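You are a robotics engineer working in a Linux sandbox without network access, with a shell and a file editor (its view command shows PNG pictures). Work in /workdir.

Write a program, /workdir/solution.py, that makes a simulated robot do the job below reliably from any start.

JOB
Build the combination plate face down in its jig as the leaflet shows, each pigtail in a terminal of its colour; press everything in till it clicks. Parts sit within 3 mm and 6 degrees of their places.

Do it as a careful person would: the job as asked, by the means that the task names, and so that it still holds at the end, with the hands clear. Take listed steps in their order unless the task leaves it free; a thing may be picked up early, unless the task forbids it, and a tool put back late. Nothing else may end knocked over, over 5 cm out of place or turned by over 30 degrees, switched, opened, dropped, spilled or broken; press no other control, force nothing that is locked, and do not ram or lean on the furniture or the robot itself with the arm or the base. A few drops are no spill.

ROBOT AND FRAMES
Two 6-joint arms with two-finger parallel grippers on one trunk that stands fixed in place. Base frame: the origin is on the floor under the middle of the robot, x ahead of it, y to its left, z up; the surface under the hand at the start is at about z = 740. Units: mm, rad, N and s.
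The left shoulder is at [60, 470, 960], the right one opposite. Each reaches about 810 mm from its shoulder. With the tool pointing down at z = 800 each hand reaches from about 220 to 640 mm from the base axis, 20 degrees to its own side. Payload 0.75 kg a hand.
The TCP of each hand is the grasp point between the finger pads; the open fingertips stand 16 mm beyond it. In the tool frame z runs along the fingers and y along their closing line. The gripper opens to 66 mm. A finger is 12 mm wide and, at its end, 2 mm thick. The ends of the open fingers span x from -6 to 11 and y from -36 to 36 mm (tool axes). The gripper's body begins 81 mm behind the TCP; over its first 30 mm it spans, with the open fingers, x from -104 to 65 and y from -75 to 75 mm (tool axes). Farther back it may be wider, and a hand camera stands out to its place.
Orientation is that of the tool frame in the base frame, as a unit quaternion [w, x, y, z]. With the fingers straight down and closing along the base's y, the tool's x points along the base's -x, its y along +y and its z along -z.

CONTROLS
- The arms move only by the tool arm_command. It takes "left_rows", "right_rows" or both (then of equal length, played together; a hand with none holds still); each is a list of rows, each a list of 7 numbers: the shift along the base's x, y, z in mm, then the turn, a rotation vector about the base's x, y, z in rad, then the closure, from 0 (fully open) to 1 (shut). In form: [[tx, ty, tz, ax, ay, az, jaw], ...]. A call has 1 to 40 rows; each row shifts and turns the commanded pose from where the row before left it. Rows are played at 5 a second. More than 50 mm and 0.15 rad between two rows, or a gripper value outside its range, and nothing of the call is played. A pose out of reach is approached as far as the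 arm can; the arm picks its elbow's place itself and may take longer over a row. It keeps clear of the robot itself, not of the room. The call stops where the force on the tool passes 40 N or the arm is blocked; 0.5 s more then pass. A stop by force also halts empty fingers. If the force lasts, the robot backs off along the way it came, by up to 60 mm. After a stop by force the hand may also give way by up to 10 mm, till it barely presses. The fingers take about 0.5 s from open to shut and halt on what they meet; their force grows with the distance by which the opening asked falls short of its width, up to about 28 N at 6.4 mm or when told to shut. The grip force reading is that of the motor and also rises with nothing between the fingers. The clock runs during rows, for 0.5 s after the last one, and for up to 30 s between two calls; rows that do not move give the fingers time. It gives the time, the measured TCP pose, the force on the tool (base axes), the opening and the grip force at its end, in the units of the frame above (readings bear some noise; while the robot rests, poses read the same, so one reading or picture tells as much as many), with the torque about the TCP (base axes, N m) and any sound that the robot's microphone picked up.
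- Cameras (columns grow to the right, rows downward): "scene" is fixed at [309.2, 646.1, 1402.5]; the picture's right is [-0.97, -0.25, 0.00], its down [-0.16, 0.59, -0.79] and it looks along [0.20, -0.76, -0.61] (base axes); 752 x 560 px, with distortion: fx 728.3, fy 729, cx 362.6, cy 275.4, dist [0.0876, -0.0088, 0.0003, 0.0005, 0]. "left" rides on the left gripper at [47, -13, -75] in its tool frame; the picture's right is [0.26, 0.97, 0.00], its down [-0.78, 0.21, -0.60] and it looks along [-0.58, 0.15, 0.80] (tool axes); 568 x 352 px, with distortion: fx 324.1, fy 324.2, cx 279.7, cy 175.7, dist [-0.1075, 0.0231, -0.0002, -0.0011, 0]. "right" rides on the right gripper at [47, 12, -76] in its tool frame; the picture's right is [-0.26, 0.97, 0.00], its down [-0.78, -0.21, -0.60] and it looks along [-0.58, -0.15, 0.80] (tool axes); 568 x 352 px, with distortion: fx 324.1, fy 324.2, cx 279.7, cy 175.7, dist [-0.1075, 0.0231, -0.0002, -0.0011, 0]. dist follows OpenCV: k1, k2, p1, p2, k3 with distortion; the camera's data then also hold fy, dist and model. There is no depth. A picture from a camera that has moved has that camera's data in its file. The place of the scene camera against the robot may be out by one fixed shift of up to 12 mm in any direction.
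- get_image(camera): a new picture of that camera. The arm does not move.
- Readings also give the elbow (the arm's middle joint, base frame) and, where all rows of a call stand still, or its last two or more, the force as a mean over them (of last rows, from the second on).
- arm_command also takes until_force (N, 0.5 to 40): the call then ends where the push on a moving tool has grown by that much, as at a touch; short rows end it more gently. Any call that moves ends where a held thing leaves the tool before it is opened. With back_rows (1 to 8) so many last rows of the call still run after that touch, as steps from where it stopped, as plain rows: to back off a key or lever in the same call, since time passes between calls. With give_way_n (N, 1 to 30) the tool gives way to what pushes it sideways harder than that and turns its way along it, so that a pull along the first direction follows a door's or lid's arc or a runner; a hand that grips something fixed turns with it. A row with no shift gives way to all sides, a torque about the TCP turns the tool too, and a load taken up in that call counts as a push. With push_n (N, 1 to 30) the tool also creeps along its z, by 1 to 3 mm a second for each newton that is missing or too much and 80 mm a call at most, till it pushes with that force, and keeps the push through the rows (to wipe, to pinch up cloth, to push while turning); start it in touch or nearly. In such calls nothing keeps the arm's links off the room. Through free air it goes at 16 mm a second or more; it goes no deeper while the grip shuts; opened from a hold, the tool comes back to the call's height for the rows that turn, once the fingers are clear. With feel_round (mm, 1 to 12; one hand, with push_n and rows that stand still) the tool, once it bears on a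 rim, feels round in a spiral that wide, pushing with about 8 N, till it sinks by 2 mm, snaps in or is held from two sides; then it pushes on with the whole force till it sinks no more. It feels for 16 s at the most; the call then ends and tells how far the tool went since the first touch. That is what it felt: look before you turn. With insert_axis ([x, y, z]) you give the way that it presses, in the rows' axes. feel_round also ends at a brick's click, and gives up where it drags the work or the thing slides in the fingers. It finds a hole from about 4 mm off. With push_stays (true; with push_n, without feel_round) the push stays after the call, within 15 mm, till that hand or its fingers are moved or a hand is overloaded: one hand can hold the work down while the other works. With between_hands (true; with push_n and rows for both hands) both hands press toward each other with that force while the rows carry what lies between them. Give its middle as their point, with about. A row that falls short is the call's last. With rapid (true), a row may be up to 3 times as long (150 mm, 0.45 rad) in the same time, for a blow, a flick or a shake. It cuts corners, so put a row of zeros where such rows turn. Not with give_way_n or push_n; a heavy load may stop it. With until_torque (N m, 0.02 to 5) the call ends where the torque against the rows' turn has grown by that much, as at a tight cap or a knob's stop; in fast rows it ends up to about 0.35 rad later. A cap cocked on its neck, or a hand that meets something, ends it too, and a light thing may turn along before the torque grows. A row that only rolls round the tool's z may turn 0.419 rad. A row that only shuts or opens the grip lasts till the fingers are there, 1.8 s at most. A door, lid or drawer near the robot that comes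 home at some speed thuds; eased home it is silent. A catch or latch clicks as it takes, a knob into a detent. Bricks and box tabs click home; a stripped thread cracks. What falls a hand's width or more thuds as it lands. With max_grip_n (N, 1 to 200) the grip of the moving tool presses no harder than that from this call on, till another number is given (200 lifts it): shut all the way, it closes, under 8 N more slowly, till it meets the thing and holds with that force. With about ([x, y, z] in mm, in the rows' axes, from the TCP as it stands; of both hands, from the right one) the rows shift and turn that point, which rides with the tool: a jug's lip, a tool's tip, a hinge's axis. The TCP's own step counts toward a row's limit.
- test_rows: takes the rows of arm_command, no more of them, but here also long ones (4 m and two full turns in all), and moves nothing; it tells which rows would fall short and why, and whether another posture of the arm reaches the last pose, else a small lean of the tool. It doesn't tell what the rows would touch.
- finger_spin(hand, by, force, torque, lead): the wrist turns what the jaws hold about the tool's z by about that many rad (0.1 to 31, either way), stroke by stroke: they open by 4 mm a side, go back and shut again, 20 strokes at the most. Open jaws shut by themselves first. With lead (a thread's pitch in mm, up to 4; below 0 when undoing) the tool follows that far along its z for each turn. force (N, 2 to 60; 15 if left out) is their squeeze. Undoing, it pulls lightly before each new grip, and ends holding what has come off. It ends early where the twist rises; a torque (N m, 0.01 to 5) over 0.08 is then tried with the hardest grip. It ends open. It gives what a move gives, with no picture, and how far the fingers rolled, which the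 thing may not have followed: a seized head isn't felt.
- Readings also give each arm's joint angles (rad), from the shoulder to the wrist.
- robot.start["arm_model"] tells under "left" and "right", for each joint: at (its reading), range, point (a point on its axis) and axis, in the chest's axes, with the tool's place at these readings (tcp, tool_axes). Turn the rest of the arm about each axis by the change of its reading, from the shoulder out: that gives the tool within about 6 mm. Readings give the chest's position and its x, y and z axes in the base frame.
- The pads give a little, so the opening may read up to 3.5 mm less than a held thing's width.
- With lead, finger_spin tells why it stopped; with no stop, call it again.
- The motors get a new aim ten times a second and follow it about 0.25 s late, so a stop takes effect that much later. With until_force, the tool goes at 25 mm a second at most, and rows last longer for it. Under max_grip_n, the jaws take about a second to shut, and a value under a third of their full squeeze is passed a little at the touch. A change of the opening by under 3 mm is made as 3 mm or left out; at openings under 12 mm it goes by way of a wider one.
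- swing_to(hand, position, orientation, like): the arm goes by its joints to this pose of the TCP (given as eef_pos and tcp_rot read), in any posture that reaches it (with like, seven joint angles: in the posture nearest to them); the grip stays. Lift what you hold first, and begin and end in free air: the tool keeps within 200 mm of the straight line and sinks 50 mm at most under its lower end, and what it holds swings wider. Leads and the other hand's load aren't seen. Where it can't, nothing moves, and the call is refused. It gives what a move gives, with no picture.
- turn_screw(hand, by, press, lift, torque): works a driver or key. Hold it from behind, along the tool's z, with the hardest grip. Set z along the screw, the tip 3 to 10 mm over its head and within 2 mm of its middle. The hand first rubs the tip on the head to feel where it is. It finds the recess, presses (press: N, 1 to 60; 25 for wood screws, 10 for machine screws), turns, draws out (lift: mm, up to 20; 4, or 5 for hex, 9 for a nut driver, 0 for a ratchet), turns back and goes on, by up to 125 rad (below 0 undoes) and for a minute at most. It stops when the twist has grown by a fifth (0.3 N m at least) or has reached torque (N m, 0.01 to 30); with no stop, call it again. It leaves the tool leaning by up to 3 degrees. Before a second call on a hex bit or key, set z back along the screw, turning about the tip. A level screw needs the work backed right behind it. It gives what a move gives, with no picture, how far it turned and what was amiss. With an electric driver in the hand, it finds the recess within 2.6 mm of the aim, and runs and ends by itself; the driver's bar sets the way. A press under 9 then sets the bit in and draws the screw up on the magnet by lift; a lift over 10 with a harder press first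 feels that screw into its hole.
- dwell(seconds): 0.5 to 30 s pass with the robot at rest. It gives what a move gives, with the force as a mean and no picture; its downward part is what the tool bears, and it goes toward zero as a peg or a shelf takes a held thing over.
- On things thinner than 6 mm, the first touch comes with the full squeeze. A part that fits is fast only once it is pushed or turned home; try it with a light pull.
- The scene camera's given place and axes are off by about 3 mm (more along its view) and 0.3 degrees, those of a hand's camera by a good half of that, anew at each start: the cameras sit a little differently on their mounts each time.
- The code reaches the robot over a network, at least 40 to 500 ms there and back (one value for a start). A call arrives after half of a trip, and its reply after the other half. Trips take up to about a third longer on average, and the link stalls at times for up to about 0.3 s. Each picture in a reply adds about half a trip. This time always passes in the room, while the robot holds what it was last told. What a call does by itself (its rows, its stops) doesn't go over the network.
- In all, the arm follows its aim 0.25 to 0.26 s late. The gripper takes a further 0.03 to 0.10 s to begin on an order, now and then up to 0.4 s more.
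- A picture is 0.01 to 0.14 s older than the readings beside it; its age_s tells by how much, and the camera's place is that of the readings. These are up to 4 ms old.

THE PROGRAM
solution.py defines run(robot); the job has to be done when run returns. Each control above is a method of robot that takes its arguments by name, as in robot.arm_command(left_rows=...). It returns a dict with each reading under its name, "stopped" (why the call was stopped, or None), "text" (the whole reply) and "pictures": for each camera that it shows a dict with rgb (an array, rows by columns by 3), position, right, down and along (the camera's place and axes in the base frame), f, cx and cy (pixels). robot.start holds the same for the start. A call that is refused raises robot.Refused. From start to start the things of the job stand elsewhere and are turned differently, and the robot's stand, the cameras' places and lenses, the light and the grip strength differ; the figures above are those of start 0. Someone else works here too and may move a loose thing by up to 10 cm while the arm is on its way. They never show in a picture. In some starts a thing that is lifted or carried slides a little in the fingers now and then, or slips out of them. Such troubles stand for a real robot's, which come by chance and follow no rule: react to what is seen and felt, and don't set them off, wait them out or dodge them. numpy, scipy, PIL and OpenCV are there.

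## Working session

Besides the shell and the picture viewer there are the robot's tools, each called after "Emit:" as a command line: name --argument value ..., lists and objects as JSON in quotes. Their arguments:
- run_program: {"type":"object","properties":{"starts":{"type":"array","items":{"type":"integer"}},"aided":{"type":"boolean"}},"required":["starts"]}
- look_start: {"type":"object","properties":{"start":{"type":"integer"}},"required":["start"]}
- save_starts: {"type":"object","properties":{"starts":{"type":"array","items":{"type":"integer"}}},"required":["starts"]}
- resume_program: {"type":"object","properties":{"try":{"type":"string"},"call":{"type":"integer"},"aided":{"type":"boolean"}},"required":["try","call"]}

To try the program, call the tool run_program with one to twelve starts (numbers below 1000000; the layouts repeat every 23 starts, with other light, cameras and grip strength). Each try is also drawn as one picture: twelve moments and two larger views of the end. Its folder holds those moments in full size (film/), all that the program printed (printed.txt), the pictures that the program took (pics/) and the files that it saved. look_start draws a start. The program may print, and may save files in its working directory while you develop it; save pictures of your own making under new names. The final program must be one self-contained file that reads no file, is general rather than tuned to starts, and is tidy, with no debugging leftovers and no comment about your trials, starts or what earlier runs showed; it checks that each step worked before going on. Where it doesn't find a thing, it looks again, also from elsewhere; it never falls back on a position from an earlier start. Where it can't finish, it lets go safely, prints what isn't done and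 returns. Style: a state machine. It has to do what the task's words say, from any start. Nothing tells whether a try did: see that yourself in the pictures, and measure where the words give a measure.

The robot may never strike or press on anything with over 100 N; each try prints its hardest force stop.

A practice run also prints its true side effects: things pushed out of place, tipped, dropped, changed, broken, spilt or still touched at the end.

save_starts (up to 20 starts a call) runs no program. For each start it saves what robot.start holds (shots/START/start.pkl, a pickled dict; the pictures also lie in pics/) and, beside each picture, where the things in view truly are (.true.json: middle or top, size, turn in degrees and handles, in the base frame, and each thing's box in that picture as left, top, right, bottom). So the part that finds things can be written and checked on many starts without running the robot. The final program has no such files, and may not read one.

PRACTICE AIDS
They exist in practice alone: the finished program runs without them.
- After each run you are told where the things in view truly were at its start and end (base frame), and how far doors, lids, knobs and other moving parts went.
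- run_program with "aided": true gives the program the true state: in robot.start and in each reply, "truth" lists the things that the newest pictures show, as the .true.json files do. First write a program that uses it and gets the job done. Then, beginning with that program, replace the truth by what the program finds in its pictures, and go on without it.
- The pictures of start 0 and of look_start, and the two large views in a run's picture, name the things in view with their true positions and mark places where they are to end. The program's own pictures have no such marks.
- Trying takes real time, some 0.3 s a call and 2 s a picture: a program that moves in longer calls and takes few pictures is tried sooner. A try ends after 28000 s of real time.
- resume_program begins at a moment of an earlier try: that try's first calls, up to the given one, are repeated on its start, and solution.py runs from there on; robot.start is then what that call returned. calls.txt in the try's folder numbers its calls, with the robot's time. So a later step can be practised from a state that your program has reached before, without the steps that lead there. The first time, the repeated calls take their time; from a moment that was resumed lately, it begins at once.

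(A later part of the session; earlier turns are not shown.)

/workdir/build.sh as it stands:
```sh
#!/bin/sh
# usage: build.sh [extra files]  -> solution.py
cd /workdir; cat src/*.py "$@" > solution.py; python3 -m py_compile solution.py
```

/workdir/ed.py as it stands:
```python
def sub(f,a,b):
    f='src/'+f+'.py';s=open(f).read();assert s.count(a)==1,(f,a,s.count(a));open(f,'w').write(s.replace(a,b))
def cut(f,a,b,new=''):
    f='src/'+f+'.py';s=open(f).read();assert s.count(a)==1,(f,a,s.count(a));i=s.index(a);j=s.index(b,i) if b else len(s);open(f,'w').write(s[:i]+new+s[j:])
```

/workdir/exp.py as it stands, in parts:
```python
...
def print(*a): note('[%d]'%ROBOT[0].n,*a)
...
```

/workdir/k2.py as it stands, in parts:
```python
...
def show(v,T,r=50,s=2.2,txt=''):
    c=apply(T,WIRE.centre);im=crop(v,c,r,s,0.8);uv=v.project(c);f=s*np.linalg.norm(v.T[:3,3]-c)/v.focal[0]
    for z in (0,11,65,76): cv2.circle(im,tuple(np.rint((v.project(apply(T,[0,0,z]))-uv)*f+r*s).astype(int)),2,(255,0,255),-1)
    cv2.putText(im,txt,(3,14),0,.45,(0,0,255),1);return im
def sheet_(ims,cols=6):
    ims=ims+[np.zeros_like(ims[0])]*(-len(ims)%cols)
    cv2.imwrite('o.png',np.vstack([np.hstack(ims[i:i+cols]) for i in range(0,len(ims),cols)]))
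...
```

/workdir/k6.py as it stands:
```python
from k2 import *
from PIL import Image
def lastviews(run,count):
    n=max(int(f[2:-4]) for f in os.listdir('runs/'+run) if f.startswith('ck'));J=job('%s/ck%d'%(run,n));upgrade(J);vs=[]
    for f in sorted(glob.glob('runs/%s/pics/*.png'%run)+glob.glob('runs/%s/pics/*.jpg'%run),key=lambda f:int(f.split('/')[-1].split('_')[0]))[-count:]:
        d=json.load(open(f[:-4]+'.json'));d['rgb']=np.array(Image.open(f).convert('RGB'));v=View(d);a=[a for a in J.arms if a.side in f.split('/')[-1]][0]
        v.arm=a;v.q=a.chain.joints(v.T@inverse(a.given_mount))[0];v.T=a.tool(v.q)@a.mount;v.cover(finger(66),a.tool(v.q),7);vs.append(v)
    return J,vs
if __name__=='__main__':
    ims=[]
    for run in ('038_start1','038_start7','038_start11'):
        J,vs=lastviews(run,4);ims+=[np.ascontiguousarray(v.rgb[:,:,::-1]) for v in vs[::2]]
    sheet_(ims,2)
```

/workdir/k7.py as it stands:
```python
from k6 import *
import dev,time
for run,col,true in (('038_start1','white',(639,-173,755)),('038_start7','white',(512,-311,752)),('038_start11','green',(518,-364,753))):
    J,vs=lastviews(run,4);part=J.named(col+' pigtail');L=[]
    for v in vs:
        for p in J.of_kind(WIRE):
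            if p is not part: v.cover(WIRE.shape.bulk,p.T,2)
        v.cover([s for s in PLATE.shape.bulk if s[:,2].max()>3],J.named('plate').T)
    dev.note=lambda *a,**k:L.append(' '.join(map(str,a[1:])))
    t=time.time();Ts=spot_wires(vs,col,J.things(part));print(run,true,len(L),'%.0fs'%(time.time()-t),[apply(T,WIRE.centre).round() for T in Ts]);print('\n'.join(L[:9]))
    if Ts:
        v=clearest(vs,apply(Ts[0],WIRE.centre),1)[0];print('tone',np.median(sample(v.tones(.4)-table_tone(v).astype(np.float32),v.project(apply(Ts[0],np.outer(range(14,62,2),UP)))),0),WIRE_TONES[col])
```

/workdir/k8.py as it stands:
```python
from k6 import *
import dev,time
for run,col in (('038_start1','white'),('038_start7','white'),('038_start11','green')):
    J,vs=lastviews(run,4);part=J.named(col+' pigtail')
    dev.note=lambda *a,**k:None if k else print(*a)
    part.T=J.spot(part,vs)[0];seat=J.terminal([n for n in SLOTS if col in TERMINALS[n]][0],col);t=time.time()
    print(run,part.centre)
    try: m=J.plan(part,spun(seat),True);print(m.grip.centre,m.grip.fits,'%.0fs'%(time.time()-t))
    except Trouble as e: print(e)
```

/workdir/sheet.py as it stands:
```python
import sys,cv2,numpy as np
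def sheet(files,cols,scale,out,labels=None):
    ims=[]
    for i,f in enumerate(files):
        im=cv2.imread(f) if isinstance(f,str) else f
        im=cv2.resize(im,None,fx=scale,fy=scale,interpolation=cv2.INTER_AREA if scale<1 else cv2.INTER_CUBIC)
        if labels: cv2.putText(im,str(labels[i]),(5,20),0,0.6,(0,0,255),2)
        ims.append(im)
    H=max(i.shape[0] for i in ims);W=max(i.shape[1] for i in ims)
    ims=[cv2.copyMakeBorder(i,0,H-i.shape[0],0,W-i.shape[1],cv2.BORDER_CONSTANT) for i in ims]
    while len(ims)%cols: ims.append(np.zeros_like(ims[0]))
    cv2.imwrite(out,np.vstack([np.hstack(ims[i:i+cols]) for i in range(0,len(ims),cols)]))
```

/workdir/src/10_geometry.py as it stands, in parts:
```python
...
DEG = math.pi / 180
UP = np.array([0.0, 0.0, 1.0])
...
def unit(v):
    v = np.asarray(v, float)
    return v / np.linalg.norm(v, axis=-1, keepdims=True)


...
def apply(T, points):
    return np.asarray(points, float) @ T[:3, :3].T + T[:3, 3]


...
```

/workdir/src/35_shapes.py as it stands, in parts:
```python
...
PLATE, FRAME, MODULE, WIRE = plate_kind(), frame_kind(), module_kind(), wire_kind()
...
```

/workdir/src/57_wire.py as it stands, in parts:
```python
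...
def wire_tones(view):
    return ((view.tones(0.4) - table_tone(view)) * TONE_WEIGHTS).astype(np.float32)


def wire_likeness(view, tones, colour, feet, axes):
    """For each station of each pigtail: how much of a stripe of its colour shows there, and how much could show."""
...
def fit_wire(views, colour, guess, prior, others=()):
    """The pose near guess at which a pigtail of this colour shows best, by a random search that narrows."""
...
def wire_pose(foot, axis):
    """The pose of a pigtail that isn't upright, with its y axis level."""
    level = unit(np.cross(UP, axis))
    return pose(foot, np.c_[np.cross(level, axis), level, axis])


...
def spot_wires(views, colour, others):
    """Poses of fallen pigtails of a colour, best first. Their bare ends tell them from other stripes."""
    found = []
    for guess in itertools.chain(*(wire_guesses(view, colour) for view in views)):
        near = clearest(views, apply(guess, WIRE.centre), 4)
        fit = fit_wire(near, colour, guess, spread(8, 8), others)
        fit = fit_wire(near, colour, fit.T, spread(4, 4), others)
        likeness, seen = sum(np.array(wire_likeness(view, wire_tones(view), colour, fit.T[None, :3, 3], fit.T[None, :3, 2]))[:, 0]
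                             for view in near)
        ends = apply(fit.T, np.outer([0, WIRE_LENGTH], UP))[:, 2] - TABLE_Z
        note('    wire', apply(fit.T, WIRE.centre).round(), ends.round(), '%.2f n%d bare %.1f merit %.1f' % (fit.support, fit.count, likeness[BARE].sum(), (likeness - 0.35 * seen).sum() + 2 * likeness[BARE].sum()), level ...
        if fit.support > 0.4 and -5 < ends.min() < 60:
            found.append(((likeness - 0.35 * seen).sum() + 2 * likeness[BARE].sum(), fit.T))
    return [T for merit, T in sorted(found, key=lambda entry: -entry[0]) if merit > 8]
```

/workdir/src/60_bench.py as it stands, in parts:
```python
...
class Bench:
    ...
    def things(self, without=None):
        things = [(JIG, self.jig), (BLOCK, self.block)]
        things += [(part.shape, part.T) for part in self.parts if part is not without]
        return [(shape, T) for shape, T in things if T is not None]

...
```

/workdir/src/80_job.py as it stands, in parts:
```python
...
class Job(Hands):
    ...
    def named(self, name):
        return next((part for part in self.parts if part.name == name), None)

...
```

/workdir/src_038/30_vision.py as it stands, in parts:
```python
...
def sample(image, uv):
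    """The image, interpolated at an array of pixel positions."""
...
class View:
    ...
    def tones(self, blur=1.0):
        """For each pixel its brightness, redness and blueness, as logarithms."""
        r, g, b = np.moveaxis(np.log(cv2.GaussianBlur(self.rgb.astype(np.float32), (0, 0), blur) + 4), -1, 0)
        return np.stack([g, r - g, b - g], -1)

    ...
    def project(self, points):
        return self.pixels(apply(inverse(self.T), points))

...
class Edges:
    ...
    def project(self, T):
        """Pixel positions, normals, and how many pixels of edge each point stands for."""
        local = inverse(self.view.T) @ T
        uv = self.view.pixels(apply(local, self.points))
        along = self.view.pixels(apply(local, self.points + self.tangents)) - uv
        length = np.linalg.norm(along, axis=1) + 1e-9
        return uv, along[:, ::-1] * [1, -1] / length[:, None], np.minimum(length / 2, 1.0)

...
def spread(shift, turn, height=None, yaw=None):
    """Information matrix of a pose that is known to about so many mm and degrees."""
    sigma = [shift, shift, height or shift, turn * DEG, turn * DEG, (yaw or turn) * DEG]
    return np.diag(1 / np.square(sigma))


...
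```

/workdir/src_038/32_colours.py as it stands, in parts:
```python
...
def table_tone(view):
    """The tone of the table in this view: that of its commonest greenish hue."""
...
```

View /workdir/o.png

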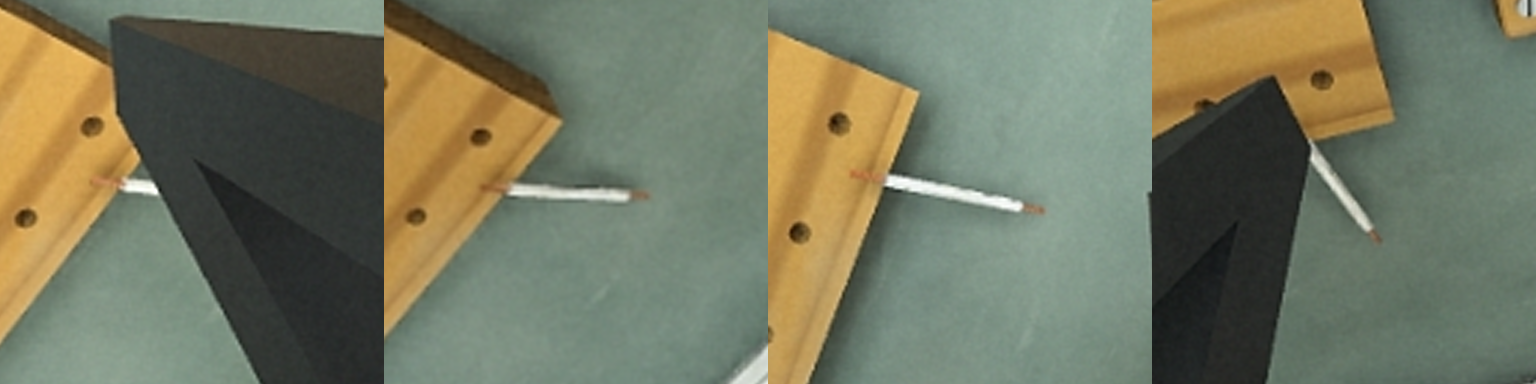

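```bash
cd /workdir && grep -n "WIRE_TONES =" -A3 src/*.py | cut -c1-220; cat > k9.py <<'E'
from k6 import *
import dev
J,vs=lastviews('038_start1',4)
for g in ([645,-175,756.],):
  for yaw in range(0,360,30):
    ax=np.array([math.cos(yaw*DEG),math.sin(yaw*DEG),.35]);ax=unit(ax)
    f=fit_wire(vs,'white',wire_pose(np.array(g)-38*ax,ax),spread(6,10),J.things(J.named('white pigtail')))
    if f.support>.3: print(yaw,apply(f.T,WIRE.centre).round(),f.T[:3,2].round(2),'%.2f %d'%(f.support,f.count))
    if yaw==0 or f.support>best.support: best=f
for v in vs:
    T=best.T;l,s=wire_likeness(v,wire_tones(v),'white',T[None,:3,3],T[None,:3,2])
    print((l[0]/np.maximum(s[0],.01)*10).astype(int)[::2],np.median(sample(v.tones(.4)-table_tone(v).astype(np.float32),v.project(apply(T,np.outer(range(14,62,2),UP)))),0).round(2),table_tone(v).round(2))
sheet_([show(v,best.T,60,3.2) for v in vs],4)
E
python k9.py
```

```text
src/55_find.py:14:WIRE_TONES = {'blue': (-0.38, -0.9, 0.44), 'green': (-0.7, -0.42, -0.35), 'red': (-1.35, 1.38, 0.12),
src/55_find.py-15-              'black': (-1.62, 0.33, -0.4), 'brown': (-1.15, 0.65, -0.7),
src/55_find.py-16-              'yellow': (-0.1, 0.26, -1.5), 'white': (0.06, 0.16, -0.02)}
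src/55_find.py-17-
0 [ 647. -175.  753.] [ 0.97  0.15 -0.17] 0.53 58
30 [ 651. -175.  754.] [ 0.98  0.18 -0.02] 0.46 62
90 [ 625. -189.  753.] [-0.19  0.94  0.29] 0.31 67
150 [ 644. -176.  756.] [-0.92 -0.12  0.36] 0.71 52
180 [ 644. -176.  756.] [-0.92 -0.12  0.36] 0.73 52
210 [ 645. -176.  756.] [-0.92 -0.12  0.37] 0.73 51
240 [ 638. -176.  761.] [-0.92 -0.18  0.34] 0.50 55
270 [ 626. -189.  751.] [-0.28 -0.86  0.42] 0.31 74
300 [ 622. -192.  757.] [-0.19 -0.94  0.29] 0.31 79
[0 0 0 0 0 0 0 0 0 0 0 0 0 0 0 0 0 0 5] [-0.96  0.09  0.04] [ 5.1  -0.16 -0.09]
[1 4 3 6 7 7 7 7 7 7 7 7 7 8 8 8 7 5 4] [0.39 0.14 0.04] [ 5.   -0.15 -0.09]
[2 6 5 7 8 8 8 8 8 8 8 8 8 8 8 9 8 5 5] [0.5  0.14 0.07] [ 5.   -0.16 -0.09]
[1 5 4 8 8 8 8 8 8 8 8 8 0 0 0 0 0 0 0] [0.41 0.15 0.03] [ 4.95 -0.16 -0.1 ]
```

View /workdir/o.png

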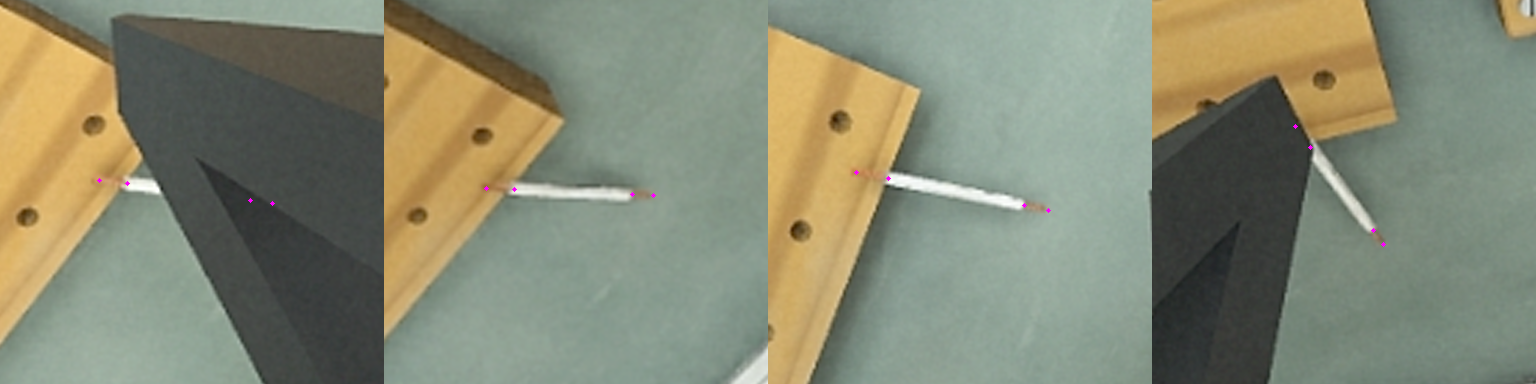

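```bash
cd /workdir && python - <<'E'
from ed import *
sub('src/57_wire.py',"""        fit = fit_wire(near, colour, guess, spread(8, 8), others)
        fit = fit_wire(near, colour, fit.T, spread(4, 4), others)
""","""        for width in (10, 7, 4):
            fit = fit_wire(near, colour, guess, spread(width, 1.5 * width), others)
            guess = fit.T
""")
E
./build.sh exp.py && timeout 550 python k7.py | cut -c1-200 | grep -v "merit -" ; python k8.py
```

```text
038_start1 (639, -173, 755) 14 16s []
[ 519. -396.  766.] [-11.  63.] 0.47 n16 bare 1.4 merit 4.6
[ 499. -308.  776.] [13. 60.] 0.44 n12 bare 0.2 merit 1.6
[525.  -6. 762.] [32. 12.] 0.48 n27 bare 1.5 merit 6.5
[527. -66. 754.] [ 7. 20.] 0.37 n30 bare 3.9 merit 7.4
[ 647. -175.  759.] [ 1. 37.] 0.36 n75 bare 2.5 merit 4.8
038_start7 (512, -311, 752) 16 22s [array([ 517., -315.,  752.]), array([ 517., -315.,  753.]), array([ 517., -315.,  753.]), array([ 517., -315.,  753.]), array([ 517., -315.,  753.]), array([ 517., 
[ 517. -315.  753.] [22.  3.] 0.72 n93 bare 10.2 merit 54.8
[ 515. -421.  752.] [-25.  48.] 0.52 n36 bare 4.8 merit 14.6
[ 517. -315.  753.] [ 2. 24.] 0.73 n93 bare 10.4 merit 55.3
[ 540. -419.  752.] [ 35. -10.] 0.42 n87 bare 2.1 merit 4.8
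[ 517. -315.  752.] [ 1. 24.] 0.73 n92 bare 10.6 merit 55.8
[ 543. -424.  748.] [18. -2.] 0.42 n93 bare 3.4 merit 8.3
[ 517. -315.  753.] [23.  2.] 0.73 n93 bare 10.5 merit 55.4
tone [0.32 0.17 0.03] (0.06, 0.16, -0.02)
038_start11 (518, -364, 753) 6 11s [array([ 516., -364.,  756.]), array([ 514., -363.,  758.]), array([ 515., -364.,  756.]), array([ 515., -363.,  758.]), array([ 515., -363.,  758.])]
[ 515. -364.  756.] [27.  5.] 0.62 n93 bare 11.4 merit 43.1
[ 515. -363.  758.] [10. 25.] 0.60 n94 bare 10.7 merit 42.1
[ 516. -364.  756.] [25.  7.] 0.61 n94 bare 11.7 merit 44.5
[ 515. -363.  758.] [11. 25.] 0.61 n92 bare 10.2 merit 41.0
[ 514. -363.  758.] [10. 25.] 0.61 n93 bare 11.0 merit 43.6
[527. -75. 761.] [19. 23.] 0.63 n4 bare 0.0 merit 1.3
tone [ 0.01 -0.73 -0.14] (-0.7, -0.42, -0.35)Traceback (most recent call last):
  File "<stdin>", line 2, in <module>
  File "/workdir/ed.py", line 2, in sub
    f='src/'+f+'.py';s=open(f).read();assert s.count(a)==1,(f,a,s.count(a));open(f,'w').write(s.replace(a,b))
                       ~~~~^^^
FileNotFoundError: [Errno 2] No such file or directory: 'src/src/57_wire.py.py'
Traceback (most recent call last):
  File "/workdir/k8.py", line 6, in <module>
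    part.T=J.spot(part,vs)[0];seat=J.terminal([n for n in SLOTS if col in TERMINALS[n]][0],col);t=time.time()
           ~~~~~~~~~~~~~~~^^^
IndexError: list index out of range
```

```bash
cd /workdir && python - <<'E'
from ed import *
sub('57_wire',"""        fit = fit_wire(near, colour, guess, spread(8, 8), others)
        fit = fit_wire(near, colour, fit.T, spread(4, 4), others)
""","""        for width in (10, 7, 4):
            fit = fit_wire(near, colour, guess, spread(width, 1.5 * width), others)
            guess = fit.T
""")
E
./build.sh exp.py && timeout 550 python k7.py | cut -c1-150 | grep -v "merit -" | head -12; python k8.py 2>&1 | tail -8
```

```text
038_start1 (639, -173, 755) 14 20s [array([ 645., -176.,  756.])]
[ 519. -397.  765.] [-12.  62.] 0.48 n16 bare 1.5 merit 4.8
[ 499. -309.  776.] [13. 59.] 0.44 n12 bare 0.2 merit 1.4
[525.  -5. 763.] [33. 13.] 0.48 n26 bare 1.5 merit 6.6
[ 648. -175.  752.] [ 1. 23.] 0.37 n71 bare 2.3 merit 5.6
[543. -20. 791.] [31. 71.] 0.50 n36 bare 0.1 merit 1.4
[527. -64. 753.] [ 6. 21.] 0.38 n28 bare 3.8 merit 8.4
[ 645. -176.  756.] [28.  3.] 0.72 n52 bare 6.5 merit 32.1
tone [0.51 0.14 0.07] (0.06, 0.16, -0.02)
038_start7 (512, -311, 752) 16 31s [array([ 517., -315.,  752.]), array([ 517., -315.,  753.]), array([ 517., -315.,  753.]), array([ 517., -315.,  75
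[ 517. -315.  753.] [23.  2.] 0.73 n92 bare 10.4 merit 55.8
[ 516. -432.  763.] [-6. 52.] 0.52 n54 bare 2.5 merit 11.4
  move right cost 1.9 width 3.5 own 0.0 lean [30, 40] True [536. -54. 780.]
(0, 0, 42) True 0s
038_start7 [ 516.68 -314.52  752.47]
  move right cost 2.6 width 3.5 own 0.0 lean [17, 55] True [ 533. -107.  780.]
(0, 0, 42) True 0s
038_start11 [ 514.41 -363.32  756.99]
  move right cost 3.7 width 3.5 own 0.0 lean [28, 55] True [ 539. -105.  780.]
(0, 0, 42) True 0s
```

```bash
cd /workdir && cat res.py && ./build.sh exp.py res.py && cat sm.sh ws.sh
```

```text
RESUME=['038_start11/ck967','038_start7/ck1615','038_start1/ck1605','038_start12/ck1722']
#!/bin/sh
# summary of a batch: sm.sh 038
for d in /workdir/runs/$1_start*; do echo "== ${d##*/}: $(grep -E "Step|Trouble|Traceback|Error|done" $d/out.txt | cut -c1-80 | sed 's/Step: //; s/fit pigtail/P/; s/fit module/M/; s/Trouble: /!/' | awk '/!|Err|Trace/{printf "%s; ",$0;next}{n=$1;$1="";printf "%s;",$0}END{print n}' | sed 's/ look round; lay plate; lay frame; try frame;/ ok4;/; s/read pigtails/read/' | cut -c1-${2:-600})"; done
#!/bin/sh
# wire insertion summary: ws.sh 039
for d in /workdir/runs/$1_start*; do echo -n "${d##*/}: "; awk '/Step: fit pigtail/{p=1} p&&/locate .* pigtail/{c=substr($2,1,3)} p&&/entered left/{l=$3} p&&/pressed/{s=($0~/snap/)?"":" FAIL"; printf "%s(l%s F%s%s) ", c,l,$2,s}' $d/out.txt; echo; done
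```

Emit:
resume_program --try "038_start11" --call 967

```text
start 11: the program ran to its end; ended at 3246 s after 1039 calls; force stops 0; side effects: none; picture: runs/040_start11/film.png
truly, at the start (base frame, mm): white face plate middle [501.0, 119.0, 755.0], turned 37.0 degrees; black module frame middle [665.0, -255.0, 748.0], turned 78.0 degrees; white socket module middle [422.0, -183.0, 751.0], turned -139.0 degrees; cream switch module middle [429.0, -54.0, 751.0], turned -7.0 degrees; grey bell push module middle [348.0, -13.0, 751.0], turned -178.0 degrees; blue pigtail middle [598.0, -268.0, 788.0], turned -90.0 degrees; green pigtail middle [599.0, -300.0, 788.0], turned -90.0 degrees; red pigtail middle [561.0, -267.0, 788.0], turned -90.0 degrees; black pigtail middle [598.0, -332.0, 788.0], turned -90.0 degrees; brown pigtail middle [561.0, -298.0, 788.0], turned -90.0 degrees; yellow pigtail middle [597.0, -364.0, 788.0], turned -90.0 degrees; white pigtail middle [562.0, -332.0, 788.0], turned -90.0 degrees; third blue terminal lever middle [493.0, -464.0, 776.0], turned to 60.0 degrees (shut 0.0, open 60.0); third orange terminal lever middle [510.0, -456.0, 776.0], turned to 60.0 degrees (shut 0.0, open 60.0); second blue terminal lever middle [502.0, -482.0, 776.0], turned to 60.0 degrees (shut 0.0, open 60.0); second orange terminal lever middle [519.0, -474.0, 776.0], turned to 60.0 degrees (shut 0.0, open 60.0)
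truly, at the end (base frame, mm): white face plate middle [540.0, -108.0, 768.0], turned 90.0 degrees; black module frame middle [540.0, -109.0, 773.0], turned -90.0 degrees; white socket module middle [540.0, -86.0, 783.0], turned -90.0 degrees; cream switch module middle [540.0, -110.0, 780.0], turned -89.0 degrees; grey bell push module middle [540.0, -134.0, 778.0], turned -89.0 degrees; blue pigtail middle [552.0, -88.0, 827.0], turned -153.0 degrees; green pigtail middle [539.0, -88.0, 827.0], turned -170.0 degrees; red pigtail middle [526.0, -89.0, 827.0], turned -64.0 degrees; black pigtail middle [550.0, -113.0, 824.0], turned 110.0 degrees; brown pigtail middle [530.0, -114.0, 824.0], turned 139.0 degrees; yellow pigtail middle [511.0, -365.0, 752.0], turned -75.0 degrees; white pigtail middle [562.0, -332.0, 788.0], turned -90.0 degrees; third blue terminal lever middle [493.0, -464.0, 776.0], turned to 60.0 degrees (shut 0.0, open 60.0); second blue terminal lever middle [502.0, -482.0, 776.0], turned to 60.0 degrees (shut 0.0, open 60.0); third orange terminal lever middle [510.0, -456.0, 776.0], turned to 60.0 degrees (shut 0.0, open 60.0); first blue terminal lever middle [510.0, -499.0, 776.0], turned to 60.0 degrees (shut 0.0, open 60.0)
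truly, parts that move: third blue terminal lever turns from 0 (shut) to 60 (open) degrees: 60 at the start, 60 to 60 on the way, 60 at the end; third orange terminal lever turns from 0 (shut) to 60 (open) degrees: 60 at the start, 60 to 60 on the way, 60 at the end; second blue terminal lever turns from 0 (shut) to 60 (open) degrees: 60 at the start, 60 to 60 on the way, 60 at the end; second orange terminal lever turns from 0 (shut) to 60 (open) degrees: 60 at the start, 60 to 60 on the way, 60 at the end; first blue terminal lever turns from 0 (shut) to 60 (open) degrees: 60 at the start, 60 to 60 on the way, 60 at the end; first orange terminal lever turns from 0 (shut) to 60 (open) degrees: 60 at the start, 60 to 60 on the way, 60 at the end
```

```bash
cd /workdir; ls runs | tail -3; ./sm.sh 040 900; ./ws.sh 040; grep -n "Step\|Trouble" runs/040_start11/out.txt | head -30; wc -l runs/040_start11/out.txt
```

```text
038_start9
039_start9
040_start11
== 040_start11:  P; P;[1118] !the red pigtail lies so in the hand that it cannot be placed;  P;[1224] !the red pigtail lies so in the hand that it cannot be placed;  P; P; P;[1385] !the plate has left its place in the jig;  P; P;[1586] !the yellow pigtail did not click; [1596] !the yellow pigtail was not seen well in the hand;  P;[1737] !the yellow pigtail was not found;  P;[1744] !the plate has left its place in the jig;  P;[1870] !the yellow pigtail was not found;  P;[1877] !the plate has left its place in the jig;  P;[2003] !the yellow pigtail was not found;  Not done: yellow pigtail, white pigtail;[2006]
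040_start11: gre(l4.5 F15) red(l12.8 F7 FAIL) red(l25.5 F7 FAIL) red(l4.0 F13) bla(l3.2 F13) bro(l2.4 F10) yel(l3.3 F7 FAIL) yel(l4.4 F10 FAIL) yel(l4.6 F21 FAIL) 
1:[967] Step: fit pigtail
18:[1054] Step: fit pigtail
32:[1118] Trouble: the red pigtail lies so in the hand that it cannot be placed
37:[1142] Step: fit pigtail
53:[1224] Trouble: the red pigtail lies so in the hand that it cannot be placed
58:[1253] Step: fit pigtail
76:[1331] Step: fit pigtail
91:[1376] Step: fit pigtail
95:[1385] Trouble: the plate has left its place in the jig
96:[1386] Step: fit pigtail
111:[1430] Step: fit pigtail
140:[1586] Trouble: the yellow pigtail did not click
142:[1596] Trouble: the yellow pigtail was not seen well in the hand
143:[1600] Step: fit pigtail
150:[1737] Trouble: the yellow pigtail was not found
151:[1738] Step: fit pigtail
155:[1744] Trouble: the plate has left its place in the jig
156:[1745] Step: fit pigtail
162:[1870] Trouble: the yellow pigtail was not found
163:[1871] Step: fit pigtail
167:[1877] Trouble: the plate has left its place in the jig
168:[1878] Step: fit pigtail
174:[2003] Trouble: the yellow pigtail was not found
175 runs/040_start11/out.txt
```

```bash
cd /workdir && sed -n 1,150p runs/040_start11/out.txt | cut -c1-165
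```

```text
[967] Step: fit pigtail
  locate plate 0.91 n708 [ 538.7 -129.9  762.9] moved [-1.0 -1.4 1.0 | 0.0 0.1 -0.4]
  sits plate [0.7 -0.5 1.1 | -0.2 0.0 -180.0]
  sits plate [0.7 -0.5 1.1 | 0.1 0.1 0.0]
  locate green pigtail 0.07 n63 [ 564.6 -362.4  825.4] moved [-1.1 0.3 0.9 | 0.4 -1.3 0.2]
  block 0.83 [0.3 0.1 0.0 | 0.2 -0.0 -0.1]
  locate green pigtail 0.69 n124 [ 516.3 -363.7  753.9] moved [-0.1 -0.1 0.3 | 0.1 0.5 0.3]
  move right cost 3.5 width 3.5 own 0.0 lean [23, 55] True [ 537. -108.  780.]
  hover 0.55 n62 [-0.9 -0.5 0.5 | 1.5 0.0 -0.3]
  take miss 0.7 left -0.8 [-1.2 0.5 -0.8 | -0.2 0.1 0.0]
    width 2.3 of 3.5
  held 0.68 n59 [-2.4 0.4 3.6 | 1.6 0.7 1.1] dist 208 face 1.00
  held 0.70 n56 [0.6 0.0 -0.0 | -1.6 -0.1 0.0] dist 216 face 1.00
  enter miss 0.2 [0.1 -0.2 16.8 | -0.7 0.2 0.1]
  entered left 4.5 [-1.1 -0.1 4.5 | -0.9 0.6 0.3] 4.1
      (1050 arm_command:  / snap)
  pressed 15 Fz 14 [4.5 2.7 2.6 2.4 1.5] ['snap']
[1054] Step: fit pigtail
  locate plate 0.87 n641 [ 537.7 -130.   763.1] moved [-0.1 1.3 1.2 | 0.1 0.1 0.5]
  sits plate [-0.4 -0.5 1.3 | -0.2 0.2 -179.9]
  sits plate [-0.4 -0.5 1.3 | 0.2 0.1 0.1]
  locate red pigtail 0.79 n54 [ 559.4 -266.8  787.8] moved [-0.2 -0.1 0.5 | 0.0 0.1 0.1]
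  move right cost 0.6 width 3.5 own 0.4 lean [12, 10] True [ 523. -105.  780.]
  hover 0.82 n30 [-0.1 -0.1 -0.0 | -0.4 0.2 -0.0]
  take miss 0.6 left 0.1 [0.3 -0.5 0.1 | 0.3 -0.3 -0.3]
    width 2.3 of 3.5
  held 0.81 n30 [2.0 -0.3 1.9 | -0.7 -2.3 -0.1] dist 208 face 1.00
  held 0.75 n36 [-0.2 0.7 0.4 | 0.4 -0.2 -0.0] dist 217 face 1.00
  enter miss 0.7 [0.0 -0.7 17.2 | 0.4 -0.1 0.0]
  entered left 12.8 [4.1 3.8 12.8 | 1.2 -1.1 0.2] 13.8
  pressed 7 Fz 10 [12.8 12.3] []
[1118] Trouble: the red pigtail lies so in the hand that it cannot be placed
  held 0.76 n31 [3.4 1.4 -1.2 | 1.7 -2.4 0.1] dist 269 face 0.97
  held 0.76 n30 [-0.2 -0.0 0.2 | -0.1 -0.1 -0.0] dist 276 face 0.97
  enter miss 0.2 [-0.1 -0.1 18.2 | -0.1 -0.4 -0.0]
  entered left 1.3 [0.3 -0.0 1.3 | -0.3 0.1 -0.0] 1.7
[1142] Step: fit pigtail
  locate plate 0.87 n656 [ 538.  -129.7  762.6] moved [0.4 -1.1 0.7 | 0.1 0.0 -0.6]
  sits plate [-0.1 -0.3 0.8 | -0.1 0.1 -180.0]
  sits plate [-0.1 -0.3 0.8 | 0.1 0.0 0.0]
  locate red pigtail 0.78 n59 [ 598.7 -265.3  789. ] moved [-0.9 -0.0 -0.4 | -1.5 3.7 1.3]
  move right cost 0.5 width 3.5 own 0.4 lean [6, 10] True [ 525. -107.  780.]
  hover 0.78 n32 [-0.2 0.0 -0.0 | -0.2 -0.0 -0.0]
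  take miss 0.5 left -0.3 [4.2 1.5 -0.3 | 0.4 -0.7 -0.1]
  take miss 0.5 left -0.0 [3.3 1.5 -0.0 | 0.4 -0.5 -0.1]
  take miss 0.5 left -0.9 [3.8 1.6 -0.9 | 0.4 -0.9 0.2]
    width 2.3 of 3.5
  held 0.77 n44 [-3.4 0.1 0.7 | -0.1 -0.6 -0.7] dist 210 face 1.00
  held 0.73 n37 [0.4 0.1 0.2 | -0.1 -1.2 0.1] dist 212 face 1.00
  enter miss 3.3 [2.2 2.4 25.6 | 0.6 -1.0 0.1]
  entered left 25.5 [5.2 4.7 25.5 | 1.1 -1.6 0.1] 18.0
  pressed 7 Fz 22 [25.5 25.1] []
[1224] Trouble: the red pigtail lies so in the hand that it cannot be placed
  held 0.75 n39 [0.1 -0.2 -1.6 | -0.5 0.6 0.2] dist 268 face 0.97
  held 0.76 n38 [0.1 0.3 -0.4 | -0.0 -0.1 0.1] dist 277 face 0.97
  enter miss 0.5 [-0.2 -0.5 17.6 | 0.1 -0.0 0.1]
  entered left 1.3 [-2.6 -1.1 1.3 | -0.2 1.0 -0.2] 0.4
[1253] Step: fit pigtail
  locate plate 0.87 n643 [ 538.  -129.9  762.9] moved [-0.5 1.0 1.0 | 0.1 0.1 0.6]
  sits plate [-0.1 -0.4 1.1 | 0.2 -0.1 180.0]
  sits plate [-0.1 -0.4 1.1 | 0.1 0.1 -0.0]
  locate red pigtail 0.74 n59 [ 594.8 -267.5  788.9] moved [2.3 1.7 -0.7 | 2.7 -3.6 0.8]
  move right cost 0.6 width 3.5 own 0.4 lean [12, 10] True [ 523. -106.  780.]
  hover 0.85 n34 [-0.4 0.6 -0.1 | 0.4 0.3 0.0]
  take miss 0.9 left -3.4 [-1.3 -0.5 -3.4 | -0.6 0.5 -0.2]
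  take miss 0.3 left -0.2 [-0.1 0.1 -0.2 | -0.5 0.2 0.2]
    width 2.3 of 3.5
  held 0.89 n23 [1.2 0.2 2.3 | 0.1 -0.8 -0.0] dist 209 face 0.98
  held 0.72 n26 [2.1 0.8 -0.6 | 0.8 -2.6 -0.2] dist 219 face 0.98
  held 0.76 n25 [0.3 0.0 0.6 | -0.1 -0.6 0.0] dist 217 face 0.98
  held 0.75 n25 [-0.1 -0.2 0.4 | -0.1 0.0 0.0] dist 218 face 0.98
  enter miss 0.0 [-0.0 -0.0 10.2 | -0.3 0.5 0.0]
  entered left 4.0 [0.1 -0.3 4.0 | -0.4 0.3 -0.0] 1.8
      (1327 arm_command:  / snap)
  pressed 13 Fz 16 [4.  3.9 3.7 2.4] ['snap']
[1331] Step: fit pigtail
  locate plate 0.81 n672 [ 537.9 -129.6  763.3] moved [0.4 -0.7 1.4 | 0.0 0.1 0.0]
  sits plate [-0.2 -0.1 1.5 | -0.1 0.0 -179.5]
  sits plate [-0.2 -0.1 1.5 | 0.1 0.1 0.5]
  locate black pigtail 0.76 n62 [ 596.8 -331.6  787.6] moved [-0.2 0.3 0.5 | 0.0 0.2 0.0]
  move right cost 0.3 width 3.5 own 0.0 lean [8, 10] True [ 549. -130.  780.]
  hover 0.50 n13 [-0.2 0.1 -0.0 | 0.1 -0.1 -0.0]
  take miss 0.5 left -0.1 [0.5 -1.3 -0.1 | -0.0 0.4 -0.0]
    width 2.3 of 3.5
  held 0.50 n15 [0.3 -2.0 2.2 | -2.1 -0.6 -0.0] dist 208 face 0.93
  held 0.61 n12 [0.0 0.0 0.6 | 0.4 0.6 -0.0] dist 218 face 0.93
  enter miss 0.2 [-0.1 0.2 16.3 | 0.6 0.7 0.0]
  entered left 3.2 [0.1 0.9 3.2 | 0.3 1.1 -0.1] 1.8
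      (1372 arm_command:  / snap)
  pressed 13 Fz 12 [3.2 2.5 2.3 1.1] ['snap']
[1376] Step: fit pigtail
  locate plate 0.59 n780 [ 538.  -129.8  765.3] moved [-0.5 0.5 3.4 | 0.1 1.1 -0.5]
  sits plate [-0.1 -0.4 3.5 | -1.8 0.1 -179.9]
  sits plate [-0.1 -0.4 3.5 | 0.2 1.1 0.1]
[1385] Trouble: the plate has left its place in the jig
[1386] Step: fit pigtail
  locate plate 0.84 n811 [ 538.6 -129.8  763.1] moved [0.7 0.1 -2.2 | -0.1 -1.2 -0.1]
  sits plate [0.5 -0.3 1.3 | -0.1 0.0 180.0]
  sits plate [0.5 -0.3 1.3 | 0.0 -0.0 -0.0]
  locate brown pigtail 0.76 n57 [ 559.4 -297.5  787.7] moved [-0.5 0.4 -0.4 | -0.1 0.0 -0.0]
  move right cost 1.0 width 3.5 own 0.4 lean [8, 10] True [ 530. -130.  780.]
  hover 0.44 n12 [0.0 -0.2 0.0 | 0.1 0.2 -0.0]
  take miss 0.5 left 0.3 [-0.3 0.2 0.2 | -0.2 0.6 -0.0]
    width 2.3 of 3.5
  held 0.53 n25 [-0.8 -1.1 1.0 | -1.2 0.5 -0.1] dist 205 face 0.99
  held 0.62 n22 [0.0 0.1 0.2 | 0.3 0.0 -0.0] dist 216 face 0.99
  enter miss 0.4 [0.3 0.3 17.4 | 0.4 -0.1 0.0]
  entered left 2.4 [-0.2 -0.6 2.4 | 0.0 0.4 -0.1] 1.9
      (1426 arm_command:  / snap)
  pressed 10 Fz 11 [2.4 1.3 0.1] ['snap']
[1430] Step: fit pigtail
  locate plate 0.50 n572 [ 538.3 -129.9  763.4] moved [-1.0 -0.2 1.5 | 0.4 -0.5 -0.4]
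  sits plate [0.2 -0.4 1.6 | -0.8 -0.5 179.5]
  sits plate [0.2 -0.4 1.6 | 0.4 -0.5 -0.5]
  locate yellow pigtail 0.79 n62 [ 595.7 -363.   788.5] moved [-0.0 -0.4 0.6 | -0.6 -0.1 -0.1]
  move right cost 0.2 width 3.5 own 0.0 lean [3, 5] True [ 547. -154.  780.]
  hover 0.83 n25 [-0.3 0.3 -0.0 | 0.1 0.1 -0.0]
  take miss 0.9 left 0.5 [2.5 1.5 0.5 | -0.0 -0.1 -0.2]
  take miss 0.7 left -2.0 [-1.6 -0.2 -2.0 | -0.0 0.5 -0.0]
  take miss 0.7 left -1.3 [-1.0 0.2 -1.3 | -0.1 0.0 -0.1]
    width 2.3 of 3.5
  held 0.68 n15 [0.9 -1.5 2.6 | -1.2 -0.7 -0.4] dist 206 face 0.75
  held 0.65 n13 [-1.0 -0.2 -0.1 | 0.4 0.3 -0.0] dist 219 face 0.74
  held 0.67 n13 [-0.1 0.2 0.0 | 0.2 0.2 0.0] dist 219 face 0.74
  held 0.66 n13 [0.4 -0.2 -0.1 | -0.6 -0.3 -0.0] dist 219 face 0.75
  enter miss 1.1 [-0.6 -1.0 14.5 | -0.4 0.7 -0.0]
  entered left 3.3 [0.2 -1.0 3.3 | -0.3 0.3 0.2] 2.2
  pressed 7 Fz 0 [ 3.3 -5.5] []
  held 0.69 n16 [-0.4 0.4 -6.2 | -0.3 0.7 -0.4] dist 207 face 0.75
  held 0.67 n13 [0.4 -0.4 0.6 | 0.2 -0.6 -0.0] dist 219 face 0.74
  enter miss 0.2 [-0.2 0.1 15.3 | 0.4 0.1 0.0]
  entered left 4.4 [1.6 1.5 4.4 | 0.6 -0.3 -0.1] 3.3
  pressed 10 Fz 5 [  4.4  -2.8 -12.3] []
  held 0.37 n5 [0.6 2.9 -0.5 | 3.2 0.3 -0.1] dist 259 face 0.83
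  held 0.36 n4 [-0.2 -0.1 0.0 | 0.0 -0.1 -0.0] dist 279 face 0.83
  held 0.33 n4 [0.1 -0.1 -0.0 | -0.0 0.0 0.0] dist 278 face 0.84
  enter miss 0.4 [0.3 0.2 14.7 | -0.1 0.3 -0.0]
  entered left 4.6 [2.2 0.6 4.6 | 0.1 0.0 0.1] 2.8
  pressed 21 Fz 20 [ 4.6 -0.9 -2.5 -2.9 -2.9 -3.7 -3.7 -6.2] []
[1586] Trouble: the yellow pigtail did not click
  held 0.04 n3 [-0.0 0.0 -0.0 | 0.0 -0.0 0.0] dist 347 face 0.77
[1596] Trouble: the yellow pigtail was not seen well in the hand
[1600] Step: fit pigtail
  locate plate 0.45 n568 [ 538.8 -132.6  761.4] moved [1.5 -2.6 -0.4 | -0.6 0.5 1.1]
  locate plate 0.52 n1096 [ 539.  -129.2  764.2] moved [1.7 0.9 2.3 | 1.0 -0.0 0.3]
  sits plate [0.9 0.3 2.4 | -0.0 -1.6 179.3]
  sits plate [0.9 0.3 2.4 | 1.1 -0.0 -0.7]
  locate yellow pigtail 0.00 n62 [ 595.9 -362.8  861.4] moved [-0.1 0.1 -0.0 | -0.1 -0.1 -0.0]
  block 0.91 [-0.1 0.1 0.3 | -0.0 -0.0 0.0]
[1737] Trouble: the yellow pigtail was not found
```

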